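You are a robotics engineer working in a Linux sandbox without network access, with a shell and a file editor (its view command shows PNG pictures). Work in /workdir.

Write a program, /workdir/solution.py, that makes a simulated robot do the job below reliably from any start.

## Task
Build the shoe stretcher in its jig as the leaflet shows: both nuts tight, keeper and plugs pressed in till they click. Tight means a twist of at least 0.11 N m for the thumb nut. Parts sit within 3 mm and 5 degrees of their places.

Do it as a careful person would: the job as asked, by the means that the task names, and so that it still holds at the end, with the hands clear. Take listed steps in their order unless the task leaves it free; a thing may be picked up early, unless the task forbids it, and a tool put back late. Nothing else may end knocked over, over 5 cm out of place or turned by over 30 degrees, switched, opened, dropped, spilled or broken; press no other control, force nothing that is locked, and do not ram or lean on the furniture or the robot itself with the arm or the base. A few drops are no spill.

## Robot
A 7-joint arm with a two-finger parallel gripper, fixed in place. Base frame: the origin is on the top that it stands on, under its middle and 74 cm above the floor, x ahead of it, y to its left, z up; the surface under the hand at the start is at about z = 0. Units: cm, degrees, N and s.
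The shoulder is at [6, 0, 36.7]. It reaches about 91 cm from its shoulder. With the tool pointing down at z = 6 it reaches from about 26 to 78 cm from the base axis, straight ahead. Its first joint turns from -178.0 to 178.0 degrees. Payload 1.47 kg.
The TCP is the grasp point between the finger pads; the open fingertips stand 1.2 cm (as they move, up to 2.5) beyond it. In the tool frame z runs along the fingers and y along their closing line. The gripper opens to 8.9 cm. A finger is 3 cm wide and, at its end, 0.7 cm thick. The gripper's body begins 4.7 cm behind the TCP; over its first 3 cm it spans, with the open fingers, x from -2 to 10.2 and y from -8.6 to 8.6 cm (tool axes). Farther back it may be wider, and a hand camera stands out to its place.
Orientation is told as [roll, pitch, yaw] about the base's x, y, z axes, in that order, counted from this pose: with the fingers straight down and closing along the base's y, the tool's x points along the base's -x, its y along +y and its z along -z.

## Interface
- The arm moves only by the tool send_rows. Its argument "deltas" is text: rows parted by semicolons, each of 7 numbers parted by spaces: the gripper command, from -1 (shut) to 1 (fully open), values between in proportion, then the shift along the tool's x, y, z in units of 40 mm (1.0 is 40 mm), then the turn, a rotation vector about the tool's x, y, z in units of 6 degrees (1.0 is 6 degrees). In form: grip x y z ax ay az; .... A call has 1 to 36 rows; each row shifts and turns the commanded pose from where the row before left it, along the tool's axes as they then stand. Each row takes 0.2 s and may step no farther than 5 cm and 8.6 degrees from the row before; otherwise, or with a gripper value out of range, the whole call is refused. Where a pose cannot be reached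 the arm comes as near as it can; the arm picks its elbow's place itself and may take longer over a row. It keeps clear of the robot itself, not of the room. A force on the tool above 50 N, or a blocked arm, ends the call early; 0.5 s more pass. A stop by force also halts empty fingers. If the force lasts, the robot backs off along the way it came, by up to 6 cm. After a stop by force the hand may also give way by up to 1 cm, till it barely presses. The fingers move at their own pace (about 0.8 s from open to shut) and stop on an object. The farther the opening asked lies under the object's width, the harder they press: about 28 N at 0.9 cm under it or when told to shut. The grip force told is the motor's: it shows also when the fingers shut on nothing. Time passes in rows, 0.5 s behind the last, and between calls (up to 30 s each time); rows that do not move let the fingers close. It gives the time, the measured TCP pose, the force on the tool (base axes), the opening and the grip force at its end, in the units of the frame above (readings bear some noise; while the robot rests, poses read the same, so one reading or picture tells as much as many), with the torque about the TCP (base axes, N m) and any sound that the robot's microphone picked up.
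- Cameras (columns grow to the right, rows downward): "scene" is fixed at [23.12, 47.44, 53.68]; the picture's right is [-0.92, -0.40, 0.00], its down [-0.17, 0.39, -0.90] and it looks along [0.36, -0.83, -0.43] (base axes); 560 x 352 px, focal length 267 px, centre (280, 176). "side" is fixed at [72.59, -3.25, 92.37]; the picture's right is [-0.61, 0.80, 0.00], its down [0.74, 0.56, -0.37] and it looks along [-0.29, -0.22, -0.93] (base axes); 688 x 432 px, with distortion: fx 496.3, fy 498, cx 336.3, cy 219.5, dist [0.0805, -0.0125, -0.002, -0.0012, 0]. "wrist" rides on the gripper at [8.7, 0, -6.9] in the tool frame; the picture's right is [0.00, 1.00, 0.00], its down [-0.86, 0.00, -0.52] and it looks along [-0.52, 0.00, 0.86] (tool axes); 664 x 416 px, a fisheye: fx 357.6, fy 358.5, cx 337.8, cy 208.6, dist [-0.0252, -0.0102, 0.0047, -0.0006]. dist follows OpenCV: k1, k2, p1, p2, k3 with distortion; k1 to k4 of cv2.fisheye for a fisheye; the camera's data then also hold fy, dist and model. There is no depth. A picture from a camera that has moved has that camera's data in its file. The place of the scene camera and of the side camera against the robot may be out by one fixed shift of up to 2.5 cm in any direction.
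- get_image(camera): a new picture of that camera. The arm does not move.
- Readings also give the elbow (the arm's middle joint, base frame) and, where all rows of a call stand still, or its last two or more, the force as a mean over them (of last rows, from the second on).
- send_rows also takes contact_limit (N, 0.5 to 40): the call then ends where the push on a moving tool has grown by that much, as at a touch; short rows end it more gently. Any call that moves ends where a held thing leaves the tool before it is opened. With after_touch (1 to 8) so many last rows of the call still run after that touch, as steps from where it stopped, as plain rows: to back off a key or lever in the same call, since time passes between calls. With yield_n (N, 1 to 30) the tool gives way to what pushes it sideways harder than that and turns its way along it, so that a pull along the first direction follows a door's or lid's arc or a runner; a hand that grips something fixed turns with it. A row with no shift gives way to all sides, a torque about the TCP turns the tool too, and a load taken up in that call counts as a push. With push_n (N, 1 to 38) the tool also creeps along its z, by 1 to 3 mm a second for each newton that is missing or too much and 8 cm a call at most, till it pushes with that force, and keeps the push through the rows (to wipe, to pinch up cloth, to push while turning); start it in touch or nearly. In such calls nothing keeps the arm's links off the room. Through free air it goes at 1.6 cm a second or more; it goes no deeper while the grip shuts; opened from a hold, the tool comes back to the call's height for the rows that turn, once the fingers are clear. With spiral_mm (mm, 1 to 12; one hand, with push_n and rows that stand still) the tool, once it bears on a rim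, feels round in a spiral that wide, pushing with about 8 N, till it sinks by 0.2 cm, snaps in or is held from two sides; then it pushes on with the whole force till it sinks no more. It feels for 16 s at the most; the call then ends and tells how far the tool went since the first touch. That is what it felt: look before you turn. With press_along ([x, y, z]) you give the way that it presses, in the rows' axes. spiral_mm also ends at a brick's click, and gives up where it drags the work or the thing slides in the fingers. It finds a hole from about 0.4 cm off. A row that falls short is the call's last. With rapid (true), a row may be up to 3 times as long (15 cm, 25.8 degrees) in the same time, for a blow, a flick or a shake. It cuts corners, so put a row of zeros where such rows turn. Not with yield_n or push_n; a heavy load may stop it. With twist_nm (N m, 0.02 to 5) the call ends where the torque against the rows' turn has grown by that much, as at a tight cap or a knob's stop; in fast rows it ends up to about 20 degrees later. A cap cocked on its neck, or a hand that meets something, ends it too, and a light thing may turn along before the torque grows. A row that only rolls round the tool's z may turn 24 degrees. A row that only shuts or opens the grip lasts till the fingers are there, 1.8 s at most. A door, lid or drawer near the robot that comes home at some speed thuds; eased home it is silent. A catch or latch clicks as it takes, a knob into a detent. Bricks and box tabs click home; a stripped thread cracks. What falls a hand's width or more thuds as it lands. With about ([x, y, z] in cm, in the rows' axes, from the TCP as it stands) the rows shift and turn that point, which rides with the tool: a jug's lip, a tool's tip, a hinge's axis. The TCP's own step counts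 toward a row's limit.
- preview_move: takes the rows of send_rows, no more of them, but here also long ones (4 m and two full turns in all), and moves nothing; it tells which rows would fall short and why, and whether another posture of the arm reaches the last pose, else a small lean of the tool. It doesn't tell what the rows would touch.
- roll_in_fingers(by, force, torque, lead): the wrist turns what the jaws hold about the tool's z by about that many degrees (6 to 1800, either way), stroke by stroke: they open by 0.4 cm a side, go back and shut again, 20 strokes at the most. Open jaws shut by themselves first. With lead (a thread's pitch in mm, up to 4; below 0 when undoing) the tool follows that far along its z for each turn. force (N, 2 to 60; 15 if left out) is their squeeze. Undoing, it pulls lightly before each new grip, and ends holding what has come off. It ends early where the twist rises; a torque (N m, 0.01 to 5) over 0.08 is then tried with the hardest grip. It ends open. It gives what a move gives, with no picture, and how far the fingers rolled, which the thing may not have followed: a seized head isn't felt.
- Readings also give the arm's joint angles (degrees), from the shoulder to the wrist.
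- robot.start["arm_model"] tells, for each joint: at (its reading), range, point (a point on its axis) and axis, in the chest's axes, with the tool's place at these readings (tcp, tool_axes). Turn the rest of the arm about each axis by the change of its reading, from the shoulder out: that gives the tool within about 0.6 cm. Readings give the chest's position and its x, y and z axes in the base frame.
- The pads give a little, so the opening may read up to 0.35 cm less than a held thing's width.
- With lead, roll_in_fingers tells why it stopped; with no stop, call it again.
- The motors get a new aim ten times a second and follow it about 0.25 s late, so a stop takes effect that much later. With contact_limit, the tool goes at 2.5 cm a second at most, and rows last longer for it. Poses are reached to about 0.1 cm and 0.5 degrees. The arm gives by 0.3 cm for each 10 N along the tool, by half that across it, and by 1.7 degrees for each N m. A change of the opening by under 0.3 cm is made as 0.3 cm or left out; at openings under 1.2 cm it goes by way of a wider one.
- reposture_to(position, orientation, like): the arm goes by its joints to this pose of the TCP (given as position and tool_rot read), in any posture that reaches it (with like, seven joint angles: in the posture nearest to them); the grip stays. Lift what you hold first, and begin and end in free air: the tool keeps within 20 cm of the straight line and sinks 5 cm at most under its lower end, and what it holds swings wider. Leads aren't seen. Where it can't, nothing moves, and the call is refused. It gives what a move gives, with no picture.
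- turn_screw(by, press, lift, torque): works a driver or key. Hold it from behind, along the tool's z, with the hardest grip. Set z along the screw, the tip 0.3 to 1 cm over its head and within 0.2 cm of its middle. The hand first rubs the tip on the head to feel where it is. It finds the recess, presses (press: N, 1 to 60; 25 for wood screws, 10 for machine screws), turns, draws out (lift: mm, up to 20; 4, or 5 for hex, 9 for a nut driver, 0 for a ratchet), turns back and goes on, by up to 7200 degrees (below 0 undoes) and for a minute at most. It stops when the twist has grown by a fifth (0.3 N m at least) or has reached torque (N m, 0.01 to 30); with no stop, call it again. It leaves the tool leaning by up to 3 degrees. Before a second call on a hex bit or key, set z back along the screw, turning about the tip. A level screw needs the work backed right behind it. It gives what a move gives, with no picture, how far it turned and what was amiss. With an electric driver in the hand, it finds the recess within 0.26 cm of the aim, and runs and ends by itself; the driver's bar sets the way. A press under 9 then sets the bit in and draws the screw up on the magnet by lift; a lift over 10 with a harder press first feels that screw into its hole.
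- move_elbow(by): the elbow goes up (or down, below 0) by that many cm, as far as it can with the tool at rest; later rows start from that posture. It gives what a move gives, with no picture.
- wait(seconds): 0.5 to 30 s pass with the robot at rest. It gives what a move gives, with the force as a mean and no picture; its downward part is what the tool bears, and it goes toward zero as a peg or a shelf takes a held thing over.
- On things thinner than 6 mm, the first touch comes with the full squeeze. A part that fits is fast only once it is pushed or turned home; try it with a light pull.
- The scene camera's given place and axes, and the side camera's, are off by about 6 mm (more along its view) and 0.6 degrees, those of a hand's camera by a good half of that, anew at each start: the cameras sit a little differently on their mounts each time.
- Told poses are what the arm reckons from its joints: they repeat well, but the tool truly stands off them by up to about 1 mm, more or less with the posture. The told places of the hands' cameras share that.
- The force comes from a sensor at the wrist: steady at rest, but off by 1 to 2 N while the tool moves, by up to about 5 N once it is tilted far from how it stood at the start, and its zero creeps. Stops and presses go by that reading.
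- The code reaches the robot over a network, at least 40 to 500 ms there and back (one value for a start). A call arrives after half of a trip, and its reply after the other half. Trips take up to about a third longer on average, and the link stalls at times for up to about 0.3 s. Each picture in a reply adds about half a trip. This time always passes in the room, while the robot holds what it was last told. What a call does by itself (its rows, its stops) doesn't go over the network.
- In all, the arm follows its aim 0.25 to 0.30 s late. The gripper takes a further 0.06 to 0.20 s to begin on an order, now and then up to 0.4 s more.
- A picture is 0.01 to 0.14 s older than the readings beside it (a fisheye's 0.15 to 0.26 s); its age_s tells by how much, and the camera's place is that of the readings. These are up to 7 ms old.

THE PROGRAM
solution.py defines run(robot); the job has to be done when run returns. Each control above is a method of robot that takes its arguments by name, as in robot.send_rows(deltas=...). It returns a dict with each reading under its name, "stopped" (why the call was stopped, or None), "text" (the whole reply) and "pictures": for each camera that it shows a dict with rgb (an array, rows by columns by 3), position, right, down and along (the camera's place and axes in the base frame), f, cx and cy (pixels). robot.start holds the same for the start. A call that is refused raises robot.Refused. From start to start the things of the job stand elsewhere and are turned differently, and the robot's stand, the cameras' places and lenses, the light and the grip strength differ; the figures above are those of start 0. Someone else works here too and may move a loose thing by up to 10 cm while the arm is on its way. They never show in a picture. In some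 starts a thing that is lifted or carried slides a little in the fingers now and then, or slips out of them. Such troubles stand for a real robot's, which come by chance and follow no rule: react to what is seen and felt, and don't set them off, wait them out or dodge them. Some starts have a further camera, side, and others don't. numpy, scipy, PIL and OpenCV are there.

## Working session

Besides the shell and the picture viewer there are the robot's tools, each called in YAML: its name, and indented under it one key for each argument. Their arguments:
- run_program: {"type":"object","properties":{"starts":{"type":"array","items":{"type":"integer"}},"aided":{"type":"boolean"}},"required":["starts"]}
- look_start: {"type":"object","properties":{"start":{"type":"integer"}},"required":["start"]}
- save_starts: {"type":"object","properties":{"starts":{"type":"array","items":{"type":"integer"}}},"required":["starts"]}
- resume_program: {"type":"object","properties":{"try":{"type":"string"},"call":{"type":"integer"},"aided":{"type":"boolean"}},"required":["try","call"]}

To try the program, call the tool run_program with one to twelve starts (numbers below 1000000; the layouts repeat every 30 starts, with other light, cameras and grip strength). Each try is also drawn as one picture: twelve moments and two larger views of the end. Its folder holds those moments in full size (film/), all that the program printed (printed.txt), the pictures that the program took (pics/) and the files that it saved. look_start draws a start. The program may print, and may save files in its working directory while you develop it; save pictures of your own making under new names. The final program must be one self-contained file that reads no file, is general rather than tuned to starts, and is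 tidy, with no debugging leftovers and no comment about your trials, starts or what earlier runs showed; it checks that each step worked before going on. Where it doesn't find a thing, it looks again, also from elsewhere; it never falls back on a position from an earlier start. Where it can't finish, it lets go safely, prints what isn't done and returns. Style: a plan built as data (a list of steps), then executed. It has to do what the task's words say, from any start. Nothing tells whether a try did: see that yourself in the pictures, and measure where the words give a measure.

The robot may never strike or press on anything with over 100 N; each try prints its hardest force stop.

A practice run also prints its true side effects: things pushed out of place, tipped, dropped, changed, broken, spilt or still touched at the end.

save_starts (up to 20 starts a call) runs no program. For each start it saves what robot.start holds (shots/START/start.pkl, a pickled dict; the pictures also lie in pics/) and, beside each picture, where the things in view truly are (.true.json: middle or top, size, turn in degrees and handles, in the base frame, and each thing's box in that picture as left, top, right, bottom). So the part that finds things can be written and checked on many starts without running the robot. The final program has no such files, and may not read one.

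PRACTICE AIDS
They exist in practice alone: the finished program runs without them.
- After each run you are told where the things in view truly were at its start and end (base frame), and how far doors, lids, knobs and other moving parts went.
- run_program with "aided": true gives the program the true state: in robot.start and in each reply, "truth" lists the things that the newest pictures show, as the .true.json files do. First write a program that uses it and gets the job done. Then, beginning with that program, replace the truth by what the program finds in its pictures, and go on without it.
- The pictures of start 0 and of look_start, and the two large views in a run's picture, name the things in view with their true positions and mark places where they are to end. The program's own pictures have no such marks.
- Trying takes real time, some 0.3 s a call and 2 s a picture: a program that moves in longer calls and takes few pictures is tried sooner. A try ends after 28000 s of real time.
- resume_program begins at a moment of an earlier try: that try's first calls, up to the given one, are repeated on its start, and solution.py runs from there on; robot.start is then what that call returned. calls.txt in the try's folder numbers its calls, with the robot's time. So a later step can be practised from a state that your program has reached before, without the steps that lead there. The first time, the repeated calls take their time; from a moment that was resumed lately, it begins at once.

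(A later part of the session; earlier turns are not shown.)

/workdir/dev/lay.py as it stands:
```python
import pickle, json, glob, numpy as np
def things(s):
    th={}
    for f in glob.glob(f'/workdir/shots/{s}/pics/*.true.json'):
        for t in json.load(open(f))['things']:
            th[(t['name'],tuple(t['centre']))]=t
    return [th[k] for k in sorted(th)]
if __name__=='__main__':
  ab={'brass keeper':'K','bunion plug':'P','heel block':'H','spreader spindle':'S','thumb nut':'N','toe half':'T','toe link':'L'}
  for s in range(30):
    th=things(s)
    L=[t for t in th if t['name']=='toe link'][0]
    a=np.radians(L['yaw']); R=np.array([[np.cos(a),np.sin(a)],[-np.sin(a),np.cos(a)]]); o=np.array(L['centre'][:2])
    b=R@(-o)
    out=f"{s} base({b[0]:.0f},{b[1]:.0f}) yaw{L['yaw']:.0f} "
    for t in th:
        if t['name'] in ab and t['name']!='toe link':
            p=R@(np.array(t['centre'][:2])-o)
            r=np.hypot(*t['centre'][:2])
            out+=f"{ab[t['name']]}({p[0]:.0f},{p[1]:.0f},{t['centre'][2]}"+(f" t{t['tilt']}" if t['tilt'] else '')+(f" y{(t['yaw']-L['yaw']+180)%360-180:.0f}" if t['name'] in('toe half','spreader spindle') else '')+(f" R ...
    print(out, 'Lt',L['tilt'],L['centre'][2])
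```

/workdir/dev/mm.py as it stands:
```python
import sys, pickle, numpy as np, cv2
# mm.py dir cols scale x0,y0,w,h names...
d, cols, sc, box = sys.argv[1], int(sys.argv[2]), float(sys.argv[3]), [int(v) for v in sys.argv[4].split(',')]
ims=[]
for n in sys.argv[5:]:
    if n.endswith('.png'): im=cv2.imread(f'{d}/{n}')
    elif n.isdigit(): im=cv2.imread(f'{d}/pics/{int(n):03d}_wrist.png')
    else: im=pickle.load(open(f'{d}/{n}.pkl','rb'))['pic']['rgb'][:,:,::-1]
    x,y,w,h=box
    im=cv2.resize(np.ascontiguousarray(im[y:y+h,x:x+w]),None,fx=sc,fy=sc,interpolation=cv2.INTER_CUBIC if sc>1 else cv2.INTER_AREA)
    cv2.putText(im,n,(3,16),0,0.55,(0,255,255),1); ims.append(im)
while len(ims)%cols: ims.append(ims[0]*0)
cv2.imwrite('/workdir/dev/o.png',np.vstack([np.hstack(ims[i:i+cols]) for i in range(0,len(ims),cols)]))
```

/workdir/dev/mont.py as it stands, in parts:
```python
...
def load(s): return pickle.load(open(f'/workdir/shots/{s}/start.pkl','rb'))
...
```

run_program:
  starts: [27]

```text
start 27: the program ran to its end; ended at 97 s after 80 calls; force stops 0; side effects: none; picture: runs/006_start27/film.png
truly, at the start (base frame, cm): toe half middle [68.4, 34.8, 2.2], turned -41.0 degrees; toe half middle [71.7, 45.6, 2.2], turned -62.0 degrees; heel block middle [29.9, -2.1, 2.3], turned 138.0 degrees; spreader spindle middle [59.5, 15.0, 3.0], turned -135.0 degrees; toe link middle [50.2, 0.7, 1.9], turned -135.0 degrees; brass keeper middle [25.0, 7.3, 0.9], turned -36.0 degrees; thumb nut middle [31.3, 16.5, 0.5], turned -50.0 degrees; bunion plug middle [78.6, 23.5, 0.8], turned -24.0 degrees; bunion plug middle [69.0, 13.1, 2.1], turned -135.0 degrees; thumb nut middle [62.2, 2.5, 0.9], turned 78.0 degrees; bunion plug middle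 [72.3, 21.5, 1.8], turned 50.0 degrees; bunion plug middle [55.4, 1.7, 1.8], turned -69.0 degrees
truly, at the end (base frame, cm): toe half middle [68.4, 34.8, 2.2], turned -41.0 degrees; toe half middle [71.7, 45.6, 2.2], turned -62.0 degrees; heel block middle [29.9, -2.1, 2.3], turned 138.0 degrees; spreader spindle middle [59.5, 15.0, 3.0], turned -135.0 degrees; toe link middle [50.2, 0.7, 1.9], turned -135.0 degrees; brass keeper middle [25.0, 7.3, 0.9], turned -36.0 degrees; thumb nut middle [31.3, 16.5, 0.5], turned -50.0 degrees; bunion plug middle [78.6, 23.5, 0.8], turned -24.0 degrees; bunion plug middle [69.0, 13.1, 2.1], turned -135.0 degrees; thumb nut middle [62.2, 2.5, 0.9], turned 78.0 degrees; bunion plug middle [72.3, 21.5, 1.8], turned 50.0 degrees; bunion plug middle [55.4, 1.7, 1.8], turned -69.0 degrees; parts board middle [56.2, 7.1, 1.3], turned -135.0 degrees; sanding sleeve middle [24.5, -7.3, 2.5], turned -135.0 degrees; brass spacer middle [32.2, -12.4, 0.7], turned -135.0 degrees; leaflet middle [69.4, -8.5, 13.3], turned -135.0 degrees
```

```bash
cd /workdir; cat runs/006_start27/log.txt | sed 's/ None//'
```

```text
go [42.05, 10.04, 24.97] [0.1, -0.1, -160.3]
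zero [42.04, 10.04, 24.96] [0.1, -0.1, -160.1]
zero [42.05, 10.04, 24.97] [0.1, -0.1, -160.1]
x+.03 [42.05, 10.04, 24.97] [0.1, -0.1, -160.1]
x+.03 [42.05, 10.04, 24.97] [0.1, -0.1, -160.1]
x+.03 [42.15, 10.03, 24.99] [0.1, -0.1, -160.1]
x+.03 [42.14, 10.02, 24.98] [0.1, -0.1, -160.1]
x+.03 [42.14, 10.02, 24.98] [0.1, -0.1, -160.1]
y+.12 [42.29, 9.95, 24.99] [0.1, -0.1, -160.1]
y+.12 [42.28, 9.84, 24.97] [0.1, -0.1, -160.1]
y+.12 [42.3, 9.75, 24.96] [0.1, -0.1, -160.1]
y+.15 [42.32, 9.56, 24.97] [0.1, -0.1, -160.1]
y+.15 [42.46, 9.46, 24.98] [0.1, -0.1, -160.1]
y+.15 [42.48, 9.32, 24.95] [0.1, -0.1, -160.1]
y-.25 [42.34, 9.5, 24.94] [0.2, -0.1, -160.1]
y-.25 [42.27, 9.83, 25.03] [0.2, -0.1, -160.1]
y-.25 [42.24, 10.03, 25.02] [0.2, -0.1, -160.1]
z+.5 [42.19, 10.02, 24.48] [0.1, -0.1, -160.1]
z+.5 [42.22, 10.03, 23.97] [0.1, -0.1, -160.1]
z+.5 [42.18, 10.01, 23.5] [0.1, -0.1, -160.1]
z+1 [42.2, 10.06, 22.47] [0.1, -0.2, -160.1]
z+1 [42.21, 9.98, 21.5] [0.1, -0.1, -160.1]
z+1 [42.2, 10.01, 20.5] [0.1, -0.1, -160.1]
z-2 [42.17, 9.97, 22.45] [0.2, -0.1, -160.1]
z-2 [42.23, 9.99, 24.54] [0.1, 0.0, -160.1]
z-2 [42.17, 9.99, 26.48] [0.1, 0.0, -160.1]
x4x2 [42.16, 10.04, 26.45] [0.3, 0.2, -160.0]
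x4x2 [42.18, 10.05, 26.5] [0.3, 0.2, -160.0]
x4x2 [42.22, 10.0, 26.53] [0.2, 0.2, -160.0]
ax+.2 [42.26, 10.01, 26.53] [0.2, 0.0, -160.0]
ax+.2 [42.26, 10.0, 26.53] [-0.3, 0.1, -160.0]
ax+.2 [42.26, 10.0, 26.53] [-0.3, 0.1, -160.0]
ax+.2 [42.27, 9.97, 26.53] [-0.7, 0.2, -160.1]
az+5 [42.25, 9.98, 26.52] [-0.8, 0.2, -164.8]
az+5 [42.25, 9.98, 26.52] [-0.8, 0.2, -170.0]
az+5 [42.25, 9.98, 26.52] [-0.8, 0.0, -175.0]
z+.3 cl [42.26, 9.98, 26.18] [-0.8, 0.0, -174.9]
z+.3 cl [42.26, 10.01, 25.87] [-0.8, 0.0, -174.9]
z+.3 cl [42.25, 9.99, 25.57] [-0.8, 0.0, -174.9]
j0 [18.2, -12.5, 0.7, 163.7, -13.4, -2.4, 12.6] [44.27, 15.21, 22.86] [0.1, 31.1, -160.0]
j1 [27.0, 18.7, -5.9, 118.7, 2.6, 42.7, -0.6] [53.37, 18.48, 18.2] [0.2, 0.0, -159.9]
j2 [-2.9, 14.3, 20.7, 166.7, 10.5, -21.6, -14.0] [39.95, 9.94, 9.34] [0.1, 21.0, -160.2]
j3 [35.3, 26.8, -4.0, 136.8, 29.6, -4.7, -17.8] [51.35, 21.37, 9.41] [-0.2, 21.0, -160.2]
j4 [-20.0, 33.4, 37.4, 124.0, 3.4, 24.0, -81.7] [53.58, 19.96, 11.35] [0.0, 21.3, -89.5]
j5 [-54.7, 18.5, 58.3, 151.0, 17.4, 18.5, -104.1] [42.29, 8.73, 11.25] [0.4, 21.2, -90.3]
j6 [-12.3, 16.7, 42.8, 123.8, -16.4, 45.1, -49.1] [48.04, 23.35, 19.93] [0.0, -0.3, -90.0]
j7 [-33.9, 29.5, 55.2, 112.0, -10.9, 67.4, -133.4] [48.48, 16.37, 21.2] [0.2, 21.2, -19.8]
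j8 [-28.5, 20.7, 42.3, 143.2, -33.7, 25.3, -116.8] [43.15, 12.45, 9.72] [-0.1, 0.3, -20.1]
j9 [-10.4, 38.5, 37.1, 114.4, -36.4, 39.3, -109.8] [53.06, 22.4, 9.71] [-0.1, 0.1, -20.1]
j10 [10.0, 27.1, 22.7, 119.1, -30.6, 47.5, -35.7] [48.06, 21.89, 12.16] [0.0, -14.0, -90.0]
j11 [9.2, 39.9, 14.4, 96.0, -9.5, 64.3, 7.2] [53.94, 18.73, 11.64] [-0.1, -18.7, -159.8]
j12 [12.3, 11.9, 3.0, 139.9, -1.6, 28.1, 62.0] [46.31, 11.12, 13.11] [0.0, 0.2, 134.8]
j13 [37.5, 21.3, -6.8, 126.9, -35.8, 31.7, 107.1] [50.32, 21.2, 13.3] [-0.2, 21.0, 134.9]
j14 [38.4, 26.5, -11.8, 111.4, -7.0, 60.7, 151.0] [48.73, 17.85, 15.31] [0.2, 21.2, 60.4]
j15 [23.8, 6.6, -7.7, 147.1, 19.9, 20.8, 118.0] [45.05, 11.55, 14.12] [-0.2, -9.0, 60.0]
w 6.67
w 4.39
w 2.21
w 0.0
```

```bash
cd /workdir; cat > dev/vt.py <<'E'
import pickle, numpy as np, cv2, glob, json
from scipy.spatial.transform import Rotation as Rot
from scipy.optimize import least_squares
from scipy import ndimage as ndi
class V:
    def __init__(s, f):
        d = pickle.load(open(f, 'rb')); s.pic = p = d['pic']; s.d = d; s.rgb = p['rgb']
        C = np.array([p['right'], p['down'], p['along']]).T; u, _, vt = np.linalg.svd(C); s.C0 = u @ vt
        s.o0 = np.array(p['position']); s.set(np.zeros(6)); s.k = p['dist']; s.f = np.array([p['f'], p['fy']]); s.c = np.array([p['cx'], p['cy']])
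    def set(s, cal):
        s.C = s.C0 @ Rot.from_rotvec(cal[3:6]).as_matrix(); s.o = s.o0 + s.C0 @ cal[:3]
        if len(cal) > 6: s.c = np.array([s.pic['cx'], s.pic['cy']]) + cal[6:8]
    def proj(s, P):
        q = (P - s.o) @ s.C; r = np.hypot(q[..., 0], q[..., 1]); th = np.arctan2(r, q[..., 2]); k = s.k; t2 = th * th
        td = th * (1 + t2 * (k[0] + t2 * (k[1] + t2 * (k[2] + t2 * k[3])))) / np.maximum(r, 1e-9)
        return s.c + s.f * q[..., :2] * td[..., None]
    def rays(s, uv):
        m = (np.asarray(uv, float) - s.c) / s.f; td = np.maximum(np.hypot(m[..., 0], m[..., 1]), 1e-9); th = td.copy(); k = s.k
        for _ in range(6):
            t2 = th * th; th = td / (1 + t2 * (k[0] + t2 * (k[1] + t2 * (k[2] + t2 * k[3]))))
        return np.concatenate([m * (np.sin(th) / td)[..., None], np.cos(th)[..., None]], -1) @ s.C.T
    def onz(s, uv, z):
        d = s.rays(uv); return s.o + d * ((z - s.o[2]) / d[..., 2])[..., None]
    def rect(s, o, ex, ey, xr, yr, ppc):
        xs = np.arange(xr[0], xr[1], 1 / ppc); ys = np.arange(yr[1], yr[0], -1 / ppc)
        P = np.asarray(o) + xs[None, :, None] * np.asarray(ex) + ys[:, None, None] * np.asarray(ey)
        uv = s.proj(P).astype(np.float32)
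        return cv2.remap(s.rgb, uv[..., 0], uv[..., 1], cv2.INTER_CUBIC)
def grid(im, xr, yr, ppc, step=1):
    im = np.ascontiguousarray(im[:, :, ::-1])
    for x in np.arange(np.ceil(xr[0]), xr[1], step):
        u = int(round((x - xr[0]) * ppc)); cv2.line(im, (u, 0), (u, 6), (0, 255, 255)); cv2.putText(im, '%g' % x, (u - 6, 18), 0, 0.35, (0, 255, 255))
        for y in np.arange(np.ceil(yr[0]), yr[1], step):
            v = int(round((yr[1] - y) * ppc)); im[max(v - 1, 0):v + 1, max(u - 1, 0):u + 1] = (255, 0, 255)
    for y in np.arange(np.ceil(yr[0]), yr[1], step):
        v = int(round((yr[1] - y) * ppc)); cv2.putText(im, '%g' % y, (0, v + 4), 0, 0.35, (0, 255, 255))
    return im
def Rz(a):
    c, s = np.cos(a), np.sin(a); return np.array([[c, -s, 0], [s, c, 0], [0, 0, 1.]])
E
python3 - <<'E'
import sys; sys.path.insert(0,'/workdir/dev')
from vt import *
vs=[V(f'/workdir/runs/006_start27/j{i}.pkl') for i in range(16)]
M=[];T=[]
for v in vs:
    M.append(Rot.from_matrix(v.d['R'].T@v.C0).as_rotvec()); T.append(v.d['R'].T@(v.o0-v.d['p']))
print(Rot.from_rotvec(np.mean(M,0)).as_matrix().round(4),np.std(M,0),np.mean(T,0),np.std(T,0))
R=Rz(np.radians(-135)); xr=(-19,19); yr=(-8,8)
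ims=[grid(vs[i].rect([48,16.5,1.2],R[:,0],R[:,1],xr,yr,32),xr,yr,32) for i in (14,4)]
cv2.imwrite('/workdir/dev/o.png',np.vstack(ims))
E
```

```text
[[-5.000e-04 -8.560e-01 -5.169e-01]
 [ 1.000e+00 -5.000e-04 -1.000e-04]
 [-2.000e-04 -5.169e-01  8.560e-01]] [0.00133387 0.00137574 0.00151373] [ 8.68455765  0.02336294 -6.84559101] [0.10444214 0.10526443 0.04302592]
```

View /workdir/dev/o.png

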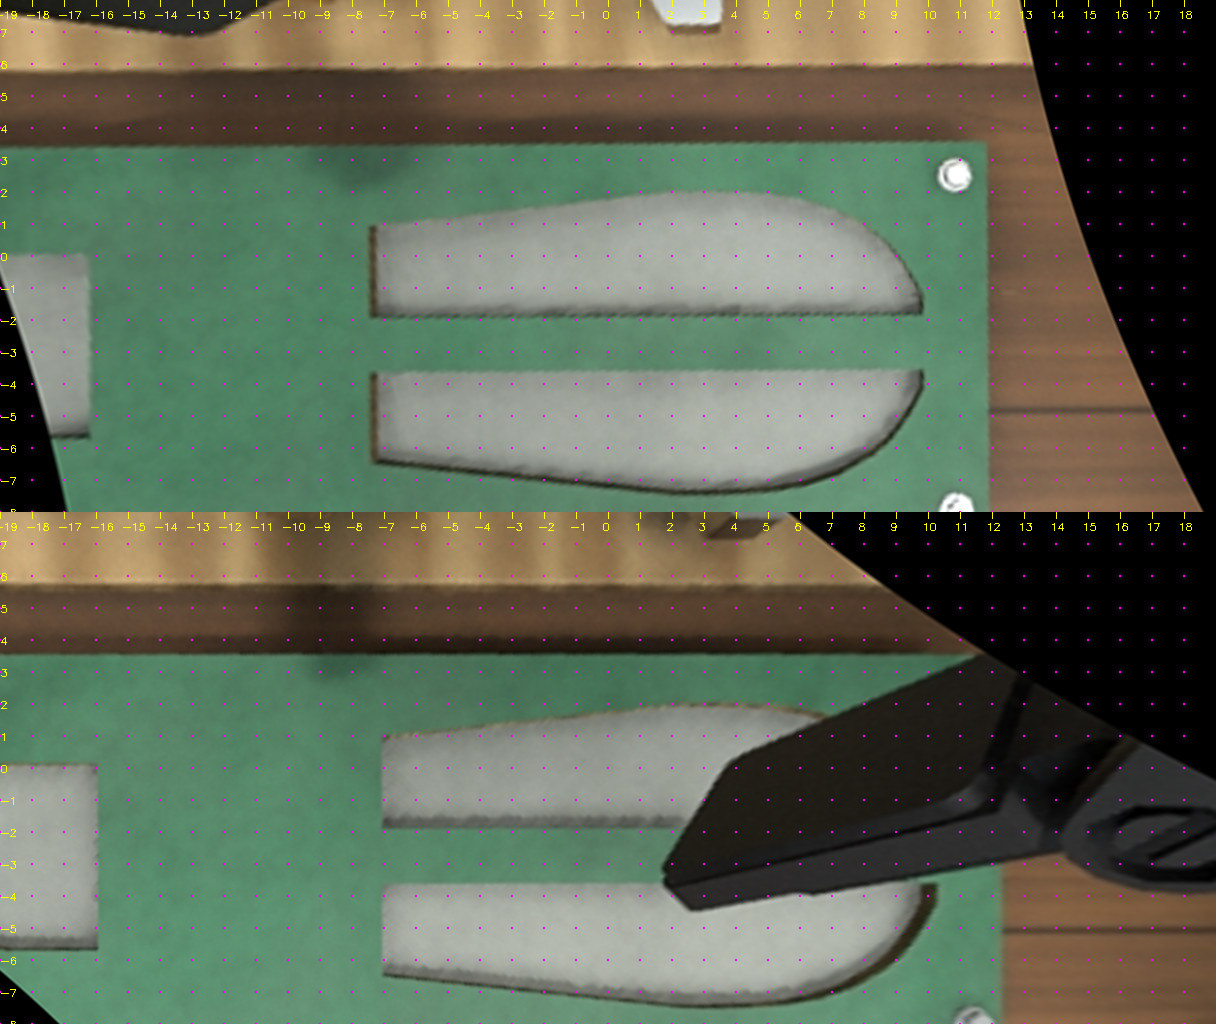

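```bash
cd /workdir; python3 - <<'E'
import sys; sys.path.insert(0,'/workdir/dev')
from vt import *
np.set_printoptions(precision=3,suppress=True)
for run,names in (('006_start27',[f'j{i}' for i in range(16)]+['g0.5','g0']),('004_start21',['t0_0','t0_1','t1_3','h0_0','h0_3','s0_3','n0_1'])):
  for n in names:
    v=V(f'/workdir/runs/{run}/{n}.pkl')
    print(n,v.d['R'].T@(v.o0-v.d['p']), v.o0-v.d['p']-v.d['R']@[8.65,0,-6.87], np.degrees(Rot.from_matrix(v.d['R'].T@v.C0@np.array([[0,-.856,-.517],[1,0,0],[0,-.517,.856]]).T).as_rotvec()), v.pic['age_s'])
for s in range(0,30,3):
    d=pickle.load(open(f'/workdir/shots/{s}/start.pkl','rb')); p=d['pictures']['wrist']; R=np.array(d['arm_model']['tool_axes']).T
    print(s,R.T@(p['position']-d['position']), np.degrees(Rot.from_matrix(R.T@np.array([p['right'],p['down'],p['along']]).T@np.array([[0,-.856,-.517],[1,0,0],[0,-.517,.856]]).T).as_rotvec()),d['chest position'],d['arm_model']['point'][0])
E
```

```text
j0 [ 8.718  0.013 -6.747] [ 0.119  0.029 -0.071] [-0.069 -0.039  0.006] 0.229
j1 [ 8.844 -0.02  -6.82 ] [ 0.175  0.085 -0.05 ] [0.004 0.039 0.008] 0.23
j2 [ 8.793 -0.012 -6.779] [ 0.152  0.067 -0.034] [0.063 0.039 0.039] 0.227
j3 [ 8.75  -0.046 -6.817] [ 0.09   0.081 -0.014] [-0.059  0.084 -0.059] 0.212
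j4 [ 8.671  0.179 -6.827] [ 0.179  0.037 -0.033] [-0.121 -0.026  0.22 ] 0.216
j5 [ 8.689  0.178 -6.829] [ 0.179  0.05  -0.023] [ 0.073 -0.108  0.07 ] 0.225
j6 [ 8.754  0.13  -6.906] [0.13  0.104 0.035] [-0.044  0.109 -0.052] 0.223
j7 [ 8.534  0.128 -6.879] [ 0.148  0.082 -0.033] [0.059 0.001 0.193] 0.223
j8 [ 8.569  0.113 -6.845] [ 0.115  0.078 -0.025] [ 0.093 -0.066  0.033] 0.205
j9 [ 8.579  0.09  -6.815] [ 0.098  0.06  -0.055] [-0.094 -0.12   0.04 ] 0.216
j10 [ 8.789  0.11  -6.87 ] [ 0.11   0.135 -0.033] [-0.018 -0.011 -0.14 ] 0.204
j11 [ 8.831 -0.047 -6.853] [ 0.139  0.102 -0.074] [-0.052 -0.019  0.023] 0.205
j12 [ 8.735 -0.129 -6.87 ] [ 0.152  0.031 -0.   ] [-0.091  0.002  0.012] 0.216
j13 [ 8.604 -0.133 -6.905] [0.055 0.133 0.016] [ 0.067  0.001 -0.012] 0.219
j14 [ 8.527 -0.1   -6.882] [ 0.145  0.054 -0.033] [ 0.023  0.021 -0.036] 0.233
j15 [ 8.568 -0.081 -6.885] [0.11  0.028 0.028] [0.027 0.147 0.134] 0.207
g0.5 [ 8.557 -0.066 -6.85 ] [ 0.104  0.049 -0.006] [ 0.096 -0.014  0.042] 0.217
g0 [ 8.557 -0.066 -6.85 ] [ 0.104  0.049 -0.006] [ 0.094 -0.014  0.033] 0.233
t0_0 [ 8.561 -0.059 -6.912] [ 0.099  0.058 -0.001] [-0.022 -0.166 -0.049] 0.23
t0_1 [ 8.55  -0.102 -6.791] [ 0.137  0.04  -0.08 ] [-0.017  0.045 -0.061] 0.221
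t1_3 [ 8.708 -0.112 -6.918] [0.128 0.029 0.032] [-0.021  0.065  0.085] 0.207
h0_0 [ 8.592  0.086 -6.837] [ 0.049  0.08  -0.055] [0.088 0.073 0.018] 0.221
h0_3 [ 8.576 -0.116 -6.856] [ 0.138 -0.011  0.004] [-0.033 -0.066 -0.153] 0.226
s0_3 [ 8.591 -0.093 -6.824] [ 0.095  0.067 -0.031] [0.006 0.103 0.093] 0.211
n0_1 [ 8.555  0.048 -6.845] [ 0.09   0.056 -0.025] [ 0.074  0.088 -0.073] 0.214
0 [ 8.655  0.17  -6.864] [ 0.039 -0.012 -0.03 ] [-0.0, -0.02, 36.7] [6.0, 0.0, 0.0]
3 [ 8.56  -0.001 -6.87 ] [-0.001 -0.062 -0.011] [0.0, 0.02, 36.7] [6.0, 0.0, 0.0]
6 [ 8.641 -0.15  -6.849] [-0.012 -0.026  0.035] [0.01, 0.0, 36.7] [6.0, 0.0, 0.0]
9 [ 8.671 -0.11  -6.869] [ 0.094  0.036 -0.064] [0.01, -0.01, 36.71] [6.0, 0.0, 0.0]
12 [ 8.816  0.111 -6.845] [-0.069 -0.028 -0.001] [-0.02, -0.0, 36.7] [6.0, 0.0, 0.0]
15 [ 8.74   0.026 -6.88 ] [-0.024  0.    -0.04 ] [-0.01, -0.01, 36.69] [6.0, 0.0, 0.0]
18 [ 8.608  0.083 -6.873] [0.019 0.089 0.026] [0.0, -0.01, 36.69] [6.0, 0.0, 0.0]
21 [ 8.522  0.066 -6.867] [ 0.012 -0.017 -0.047] [0.01, -0.01, 36.7] [6.0, 0.0, 0.0]
24 [ 8.656  0.107 -6.874] [ 0.077 -0.059  0.008] [-0.01, -0.01, 36.69] [6.0, 0.0, 0.0]
27 [ 8.53   0.093 -6.863] [ 0.042 -0.056  0.049] [-0.01, 0.0, 36.7] [6.0, 0.0, 0.0]
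```

```bash
cd /workdir; cat > dev/jigfit.py <<'E'
import sys; sys.path.insert(0,'/workdir/dev')
from vt import *
np.set_printoptions(precision=3,suppress=True,linewidth=200)
vs=[V(f'/workdir/runs/006_start27/j{i}.pkl') for i in range(16)]
MR=np.array([[0,-.8563,-.5165],[1,0,0],[0,-.5165,.8563]]); MT=np.array([8.65,0,-6.87])
mode=sys.argv[1]
for v in vs:
    if mode in('tool','tp'): v.o0=v.d['p']+v.d['R']@MT
    if mode=='tool': v.C0=v.d['R']@MR
    im=v.rgb.astype(np.float32); v.g=im[...,1]-.385*im[...,0]-.615*im[...,2]; v.set(np.zeros(6))
def poly(P,step=0.25):
    P=np.array(P,float); out=[];nr=[];ids=[]
    for i in range(len(P)):
        a,b=P[i],P[(i+1)%len(P)]; L=np.linalg.norm(b-a); n=max(1,int(L/step)); t=(b-a)/L
        for k in range(n): out.append(a+(b-a)*(k+.5)/n); nr.append([t[1],-t[0]]); ids.append(i)
    return np.array(out),np.array(nr),np.array(ids)
outer=[(-18,-6.27),(18,-6.27),(18,6.27),(-18,6.27)]
toe=[(-1.3,3.75),(3,4.2),(7,4.6),(9,4.72),(11.5,4.55),(13.3,3.95),(14.5,3.1),(15.4,2.1),(15.95,1.2),(15.95,.87),(-1.3,.87)]
heel=[(-10.15,2.87),(-10.15,-2.87),(-13.1,-2.87),(-14.3,-2.6),(-15.3,-1.8),(-15.9,-.7),(-15.9,.7),(-15.3,1.8),(-14.3,2.6),(-13.1,2.87)]
parts=[poly(outer),poly(toe),poly([(x,-y) for x,y in toe[::-1]]),poly(heel)]
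M=np.vstack([p[0] for p in parts]); N=np.vstack([p[1] for p in parts]); 
a=np.radians(-135); c=np.array([48,16.5,0])+Rz(a)@[-5.95,-2.72,0]
x=np.array([c[0],c[1],1.2,a,0,0,0,0,0,0,0,0])
def pts(x,M): return np.c_[M,np.zeros(len(M))]@Rz(x[3]).T+x[:3]
def search(v,x,reach):
    v.set(x[4:]); uv=v.proj(pts(x,M)); T=np.c_[-N[:,1],N[:,0]]; t=v.proj(pts(x,M+.05*T))-uv; n=np.c_[t[:,1],-t[:,0]]; n/=np.linalg.norm(n,axis=1)[:,None]
    d=v.proj(pts(x,M+.05*N))-uv; n*=np.sign((n*d).sum(1))[:,None]; sc=(n*d).sum(1)/.05
    s=np.arange(-reach-1,reach+1.1,.5); q=(uv[:,None]+s[None,:,None]*n[:,None]).astype(np.float32)
    pr=cv2.remap(v.g,q[...,0],q[...,1],cv2.INTER_CUBIC,borderValue=np.nan); br=cv2.remap(v.rgb.max(2).astype(np.float32),q[...,0],q[...,1],cv2.INTER_LINEAR)
    g=-ndi.gaussian_filter1d(pr,1.5,axis=1,order=1,mode='nearest'); ok=np.isfinite(g).all(1); g=np.nan_to_num(g)
    i=np.clip(g.argmax(1),1,len(s)-2); r=np.arange(len(M)); a,b,c=g[r,i-1],g[r,i],g[r,i+1]
    off=s[i]+.5*.5*(a-c)/np.minimum(a-2*b+c,-1e-6); ok&=(b>2)&(abs(off)<reach)&(uv[:,0]>5)&(uv[:,0]<658)&(uv[:,1]>5)&(uv[:,1]<410)
    return uv+off[:,None]*n,n,ok,sc,off
for it,reach in enumerate([12,8,5,4,3,3,3,3]):
    obs=[search(v,x,reach) for v in vs]
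    def res(x):
        r=[]
        for v,(q,n,ok,sc,_) in zip(vs,obs):
            v.set(x[4:]); r.append(((v.proj(pts(x,M[ok]))-q[ok])*n[ok]).sum(1))
        return np.concatenate(r+[x[10:]*float(sys.argv[2])])
    x=least_squares(res,x,loss='soft_l1',f_scale=.3).x
    obs=[search(v,x,reach) for v in vs]
    D=np.array([np.where(o[2],o[4]/o[3],np.nan) for o in obs]); dm=np.nan_to_num(np.nanmedian(D,0))
    M=M+N*ndi.median_filter(dm,3)[:,None]
    r=res(x)
print(x[:3],np.degrees(x[3]),x[4:7],np.degrees(x[7:10]),x[10:],'mad',np.median(abs(r)))
obs=[search(v,x,3) for v in vs]
print(np.array([np.median(abs(o[4][o[2]])) for o in obs]))
pickle.dump((x,M,N,[len(p[0]) for p in parts]),open(f'/workdir/dev/jig_{mode}.pkl','wb'))
E
for m in cam tool tp; do python3 dev/jigfit.py $m 1000 2>/dev/null; done; python3 dev/jigfit.py cam 0.01 2>/dev/null
```

```text
[50.32  22.692  1.509] -134.90419497437983 [ 0.096 -0.176  0.054] [-0.417 -0.139  0.175] [-0.  0.] mad 0.4314588017817847
[0.472 0.511 0.728 0.522 0.517 0.582 0.333 0.44  0.987 0.474 0.301 0.349 0.362 0.322 0.346 0.272]
[50.24  22.675  1.727] -134.9841342904655 [ 0.088 -0.042 -0.14 ] [-0.318 -0.138  0.27 ] [-0.  0.] mad 0.4613383510707803
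[0.327 0.388 0.793 0.797 0.468 0.803 0.381 0.333 0.905 0.558 0.475 0.213 0.38  1.006 0.271 0.328]
[50.228 22.669  1.711] -134.9196417245213 [ 0.087 -0.083 -0.059] [-0.379 -0.11   0.275] [-0.  0.] mad 0.48525891207180016
[0.272 0.373 1.    0.496 0.899 0.577 0.427 0.487 0.945 0.83  0.26  0.218 0.361 0.771 0.632 0.269]
[50.317 22.69   1.511] -134.89628897636803 [ 0.097 -0.161  0.05 ] [-0.603 -0.151  0.17 ] [-0.058  1.322] mad 0.4193358865277833
[0.453 0.512 0.74  0.562 0.521 0.57  0.318 0.422 1.013 0.514 0.29  0.363 0.3   0.306 0.329 0.254]
```

```bash
cd /workdir; cat >> dev/jigfit.py <<'E'
# per-view free poses with scale
for rep in range(4):
    def search2(v,x,dv,reach):
        o0,C0=v.o0,v.C0; v.o0=o0+dv[:3]; v.C0=Rot.from_rotvec(dv[3:]).as_matrix()@C0; r=search(v,x,reach); v.o0,v.C0=o0,C0; return r
    if rep==0: dv=np.zeros((16,6)); 
    obs=[search2(v,x,d,3) for v,d in zip(vs,dv)]
    def res2(y):
        x=y[:12]; sc=y[12]; r=[]
        for v,(q,n,ok,_,_),d in zip(vs,obs,y[13:].reshape(-1,6)):
            v.set(x[4:]); v.o=v.o+d[:3]; v.C=Rot.from_rotvec(d[3:]).as_matrix()@v.C; r.append(((v.proj(pts(x,M[ok]*(1+sc)))-q[ok])*n[ok]).sum(1))
        return np.concatenate(r+[x[10:]*float(sys.argv[2]),(y[13:].reshape(-1,6)/[.03,.03,.03,.001,.001,.001]).ravel()*.5])
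    y=least_squares(res2,np.r_[x,0,dv.ravel()],loss='soft_l1',f_scale=.5,x_scale='jac').x; x=y[:12]; M=M*(1+y[12]); dv=y[13:].reshape(-1,6)
    obs=[search2(v,x,d,3) for v,d in zip(vs,dv)]
    D=np.array([np.where(o[2],o[4]/o[3],np.nan) for o in obs]); dm=np.nan_to_num(np.nanmedian(D,0)); M=M+N*ndi.median_filter(dm,3)[:,None]
print(x[:3],np.degrees(x[3]),x[4:7],np.degrees(x[7:10]),x[10:],y[12])
print(np.array([np.median(abs(o[4][o[2]])) for o in obs])); print('std',dv[:,:3].std(0),np.degrees(dv[:,3:].std(0)))
if len(sys.argv)>3: print(np.c_[dv[:,:3],np.degrees(dv[:,3:])])
pickle.dump((x,M,N,[len(p[0]) for p in parts]),open(f'/workdir/dev/jig_{mode}.pkl','wb'))
E
python3 dev/jigfit.py cam 0.01 1 2>/dev/null | tail -19;  python3 dev/jigfit.py tool 0.01 2>/dev/null | tail -3
```

```text
[50.24  22.529  1.62 ] -134.9243093953836 [ 0.09  -0.085  0.515] [-0.394 -0.144  0.198] [0.046 0.331] -0.0008154568147435465
[0.193 0.224 0.267 0.273 0.25  0.264 0.199 0.199 0.205 0.212 0.237 0.23  0.215 0.221 0.251 0.227]
std [0.016 0.017 0.023] [0.035 0.041 0.058]
[[-0.01  -0.009 -0.019 -0.008  0.013 -0.028]
 [-0.009 -0.008  0.042 -0.014  0.053 -0.018]
 [-0.016 -0.012 -0.012 -0.02   0.029  0.001]
 [ 0.025 -0.004  0.014 -0.039  0.018 -0.049]
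 [-0.019  0.011  0.015  0.042  0.063  0.136]
 [-0.022  0.034 -0.014  0.061  0.051 -0.018]
 [ 0.    -0.025 -0.033 -0.064  0.054  0.061]
 [ 0.008  0.02   0.015  0.005  0.069  0.087]
 [ 0.014 -0.002 -0.016 -0.024  0.106 -0.048]
 [-0.005  0.009  0.007 -0.055  0.165  0.011]
 [-0.005 -0.031  0.004 -0.013  0.013  0.016]
 [ 0.038  0.019  0.037 -0.026  0.029  0.045]
 [ 0.015  0.002 -0.015  0.006  0.128 -0.038]
 [ 0.014 -0.003 -0.041 -0.074  0.048 -0.044]
 [-0.004  0.014  0.026 -0.031  0.028 -0.094]
 [-0.009 -0.012 -0.003  0.018  0.056  0.068]]
[50.159 22.505  1.768] -135.02130108523139 [ 0.106 -0.038  0.39 ] [-0.425 -0.188  0.321] [0.146 0.47 ] -0.0003465224701758372
[0.189 0.2   0.229 0.234 0.218 0.209 0.196 0.221 0.242 0.243 0.217 0.229 0.233 0.219 0.234 0.203]
std [0.014 0.019 0.023] [0.039 0.063 0.064]
```

```bash
cd /workdir; python3 - <<'E'
import pickle,numpy as np,cv2
np.set_printoptions(precision=3,suppress=True,linewidth=200)
x,M,N,L=pickle.load(open('dev/jig_cam.pkl','rb'))
P=np.split(M,np.cumsum(L)[:-1]); Q=np.split(N,np.cumsum(L)[:-1])
for p,n in zip(P,Q):
    for d in ((1,0),(-1,0),(0,1),(0,-1)):
        k=(n@d)>.9999
        if k.sum()>3: print(d,np.median(p[k]@np.abs(d)).round(3),end='; ')
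    print()
a=P[1][Q[1][:,1]>.01]; b=P[2][Q[2][:,1]<-.01][::-1]*[1,-1]
print(a[::3].T);print(b[::3].T)
h=P[3][(P[3][:,0]<-12)]; print(h[::2].T)
E
```

```text
(1, 0) 17.248; (-1, 0) -16.785; (0, 1) 6.039; (0, -1) -5.989; 
(1, 0) -1.333; (0, 1) 0.843; 
(1, 0) -1.331; (0, -1) -0.812; 
(1, 0) -15.285; (-1, 0) -9.784; (0, 1) -2.743; (0, -1) 2.815; 
[[15.459 14.727 13.994 13.261 12.529 11.796 11.063 10.331  9.598  8.865  8.133  7.4    6.667  5.935  5.202  4.469  3.737  3.004  2.271  1.539  0.806  0.073 -0.659]
 [ 0.967  0.837  0.838  0.828  0.829  0.813  0.914  0.81   0.861  0.817  0.837  0.845  0.837  0.836  0.812  0.945  0.844  0.843  0.843  0.847  0.842  0.849  0.813]]
[[15.459 14.727 13.994 13.261 12.529 11.796 11.063 10.331  9.598  8.865  8.133  7.4    6.667  5.935  5.202  4.469  3.737  3.004  2.271  1.539  0.806  0.073 -0.659]
 [ 0.847  0.817  0.847  0.821  0.809  0.798  1.002 -0.062  0.85   0.814  0.773  0.833  0.794  0.961  0.803  0.802  0.828  0.782  0.879  0.524  0.857  0.748  0.899]]
[[-12.142 -12.666 -13.219 -13.786 -14.159 -14.546 -14.811 -15.065 -15.255 -15.805 -15.331 -15.258 -15.105 -14.894 -14.582 -14.194 -13.798 -13.235 -12.666 -12.142]
 [ -2.743  -2.724  -2.623  -2.407  -2.175  -1.859  -1.545  -1.126  -0.672  -0.274   0.274   0.674   1.147   1.59    1.904   2.22    2.464   2.695   2.826   2.811]]
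```

```bash
cd /workdir; python3 - <<'E'
import pickle,numpy as np,cv2
np.set_printoptions(precision=2,suppress=True,linewidth=200)
x,M,N,L=pickle.load(open('dev/jig_cam.pkl','rb'))
M=M-[.231,.025]
P=np.split(M,np.cumsum(L)[:-1]); Q=np.split(N,np.cumsum(L)[:-1])
a=P[1][Q[1][:,1]<.5]; b=P[2][Q[2][:,1]>-.5][::-1]*[1,-1]
a=a[a[:,0]>-1.5];b=b[b[:,0]>-1.5]
print(a[::2].T);print(b[::2].T)
h=P[3][(P[3][:,0]<-10.1)]; print(h.T)
E
python3 - <<'E'
import sys; sys.path.insert(0,'/workdir/dev')
from vt import *
vs=[V(f'/workdir/runs/006_start27/{i}.pkl') for i in ['j%d'%k for k in range(16)]]
m=np.max([v.rgb for v in vs],0); md=np.median([v.rgb for v in vs],0).astype(np.uint8)
g=[V(f'/workdir/runs/006_start27/g{i}.pkl').rgb for i in (-0.5,-1)]
im=np.vstack([np.clip(255*(md[230:,40:640]/255.)**.55,0,255)]+[np.hstack([np.clip(255*(k[170:,190:490]/255.)**.55,0,255) for k in g])]).astype(np.uint8)
cv2.imwrite('/workdir/dev/o.png',cv2.resize(im[:,:,::-1],None,fx=2,fy=2,interpolation=cv2.INTER_CUBIC))
E
```

```text
[[-1.41 -0.89 -0.39  0.1   0.6   1.1   1.6   2.17  2.61  3.07  3.56  4.04  4.53  5.02  5.51  6.    6.49  6.97  7.46  7.95  8.44  8.93  9.42  9.91 10.41 10.89 11.4  11.92 12.49 13.23 13.47 13.85
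  14.22 14.51 14.81 15.05 15.08 -1.07]
 [ 3.97  3.76  3.77  3.82  3.83  3.86  3.85  3.16  3.76  4.05  4.12  4.2   4.24  4.28  4.32  4.38  4.44  4.5   4.56  4.55  4.52  4.55  4.54  4.57  4.71  4.51  4.35  4.25  4.27  4.24  3.6   3.13
   2.73  2.28  1.88  1.42  0.99  3.25]]
[[-1.38 -1.47 -1.12 -0.62 -0.13  0.36  0.86  1.38  1.87  2.34  2.83  3.32  3.81  4.3   4.78  5.26  5.76  6.25  6.73  7.22  7.71  8.2   8.68  9.17  9.65 10.14 10.63 11.06 11.57 12.08 12.59 13.04
  13.52 13.78 14.34 14.67 15.16 15.08]
 [ 1.26  3.56  3.59  3.67  3.74  3.78  3.81  3.64  3.67  3.94  4.05  4.13  4.16  4.21  4.26  4.39  4.39  4.43  4.44  4.54  4.58  4.58  4.57  4.53  4.39  4.45  4.4   4.23  4.06  3.93  3.78  3.54
   3.21  2.74  2.53  2.13  1.83  1.18]]
[[-10.3  -10.18 -10.89 -10.25 -10.28 -10.54 -10.8  -11.06 -11.33 -11.59 -11.85 -12.11 -12.37 -12.64 -12.9  -13.15 -13.45 -13.74 -14.02 -14.18 -14.39 -14.6  -14.78 -14.94 -15.04 -15.17 -15.3  -15.4
  -15.49 -15.44 -16.04 -15.44 -15.56 -15.52 -15.49 -15.41 -15.34 -15.22 -15.12 -14.95 -14.81 -14.63 -14.43 -14.25 -14.03 -13.75 -13.47 -13.17 -12.9  -12.64 -12.37 -12.11 -11.85 -11.59 -11.33 -11.06
  -10.8  -10.54 -10.28]
 [  2.65   2.14   0.36  -0.15  -2.95  -2.73  -2.78  -2.77  -2.77  -2.85  -2.71  -2.77  -2.77  -2.77  -2.75  -2.7   -2.65  -2.56  -2.43  -2.34  -2.2   -2.06  -1.88  -1.69  -1.57  -1.36  -1.15  -0.93
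   -0.7   -0.57  -0.3   -0.03   0.25   0.52   0.65   0.88   1.12   1.34   1.57   1.65   1.88   2.05   2.2    2.38   2.44   2.59   2.67   2.74   2.8    2.78   2.79   2.8    2.74   2.9    2.57   3.1
    2.71   2.79   2.79]]
```

View /workdir/dev/o.png

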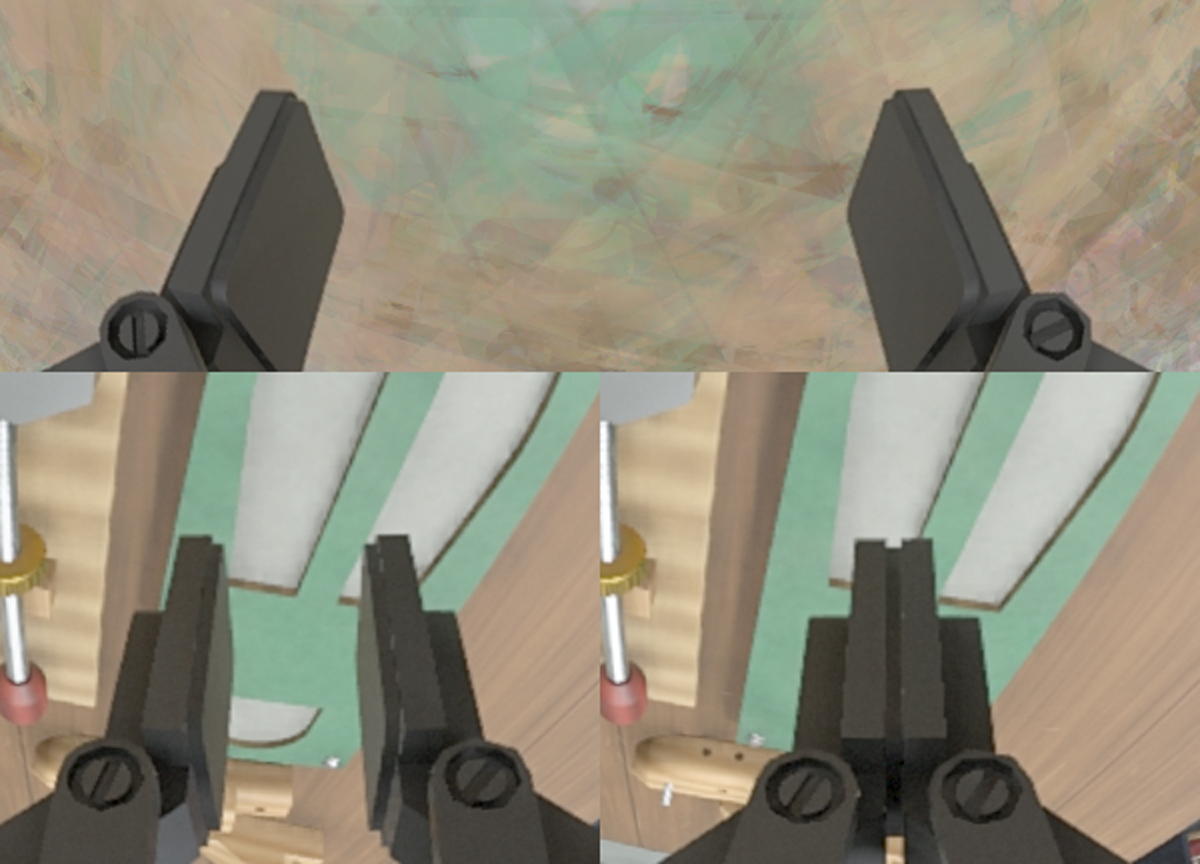

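```bash
cd /workdir; python3 -c "
import pickle,numpy as np,cv2
ims=[]
for s in (13,22,20,28,29,9):
    d=pickle.load(open(f'shots/{s}/start.pkl','rb'))
    im=np.ascontiguousarray(d['pictures']['side']['rgb'][:,:,::-1]); cv2.putText(im,str(s),(5,25),0,1,(0,255,255),2); ims.append(im)
cv2.imwrite('dev/o.png',np.vstack([np.hstack(ims[i*2:i*2+2]) for i in range(3)]))
"
```

```text
(no output)
```

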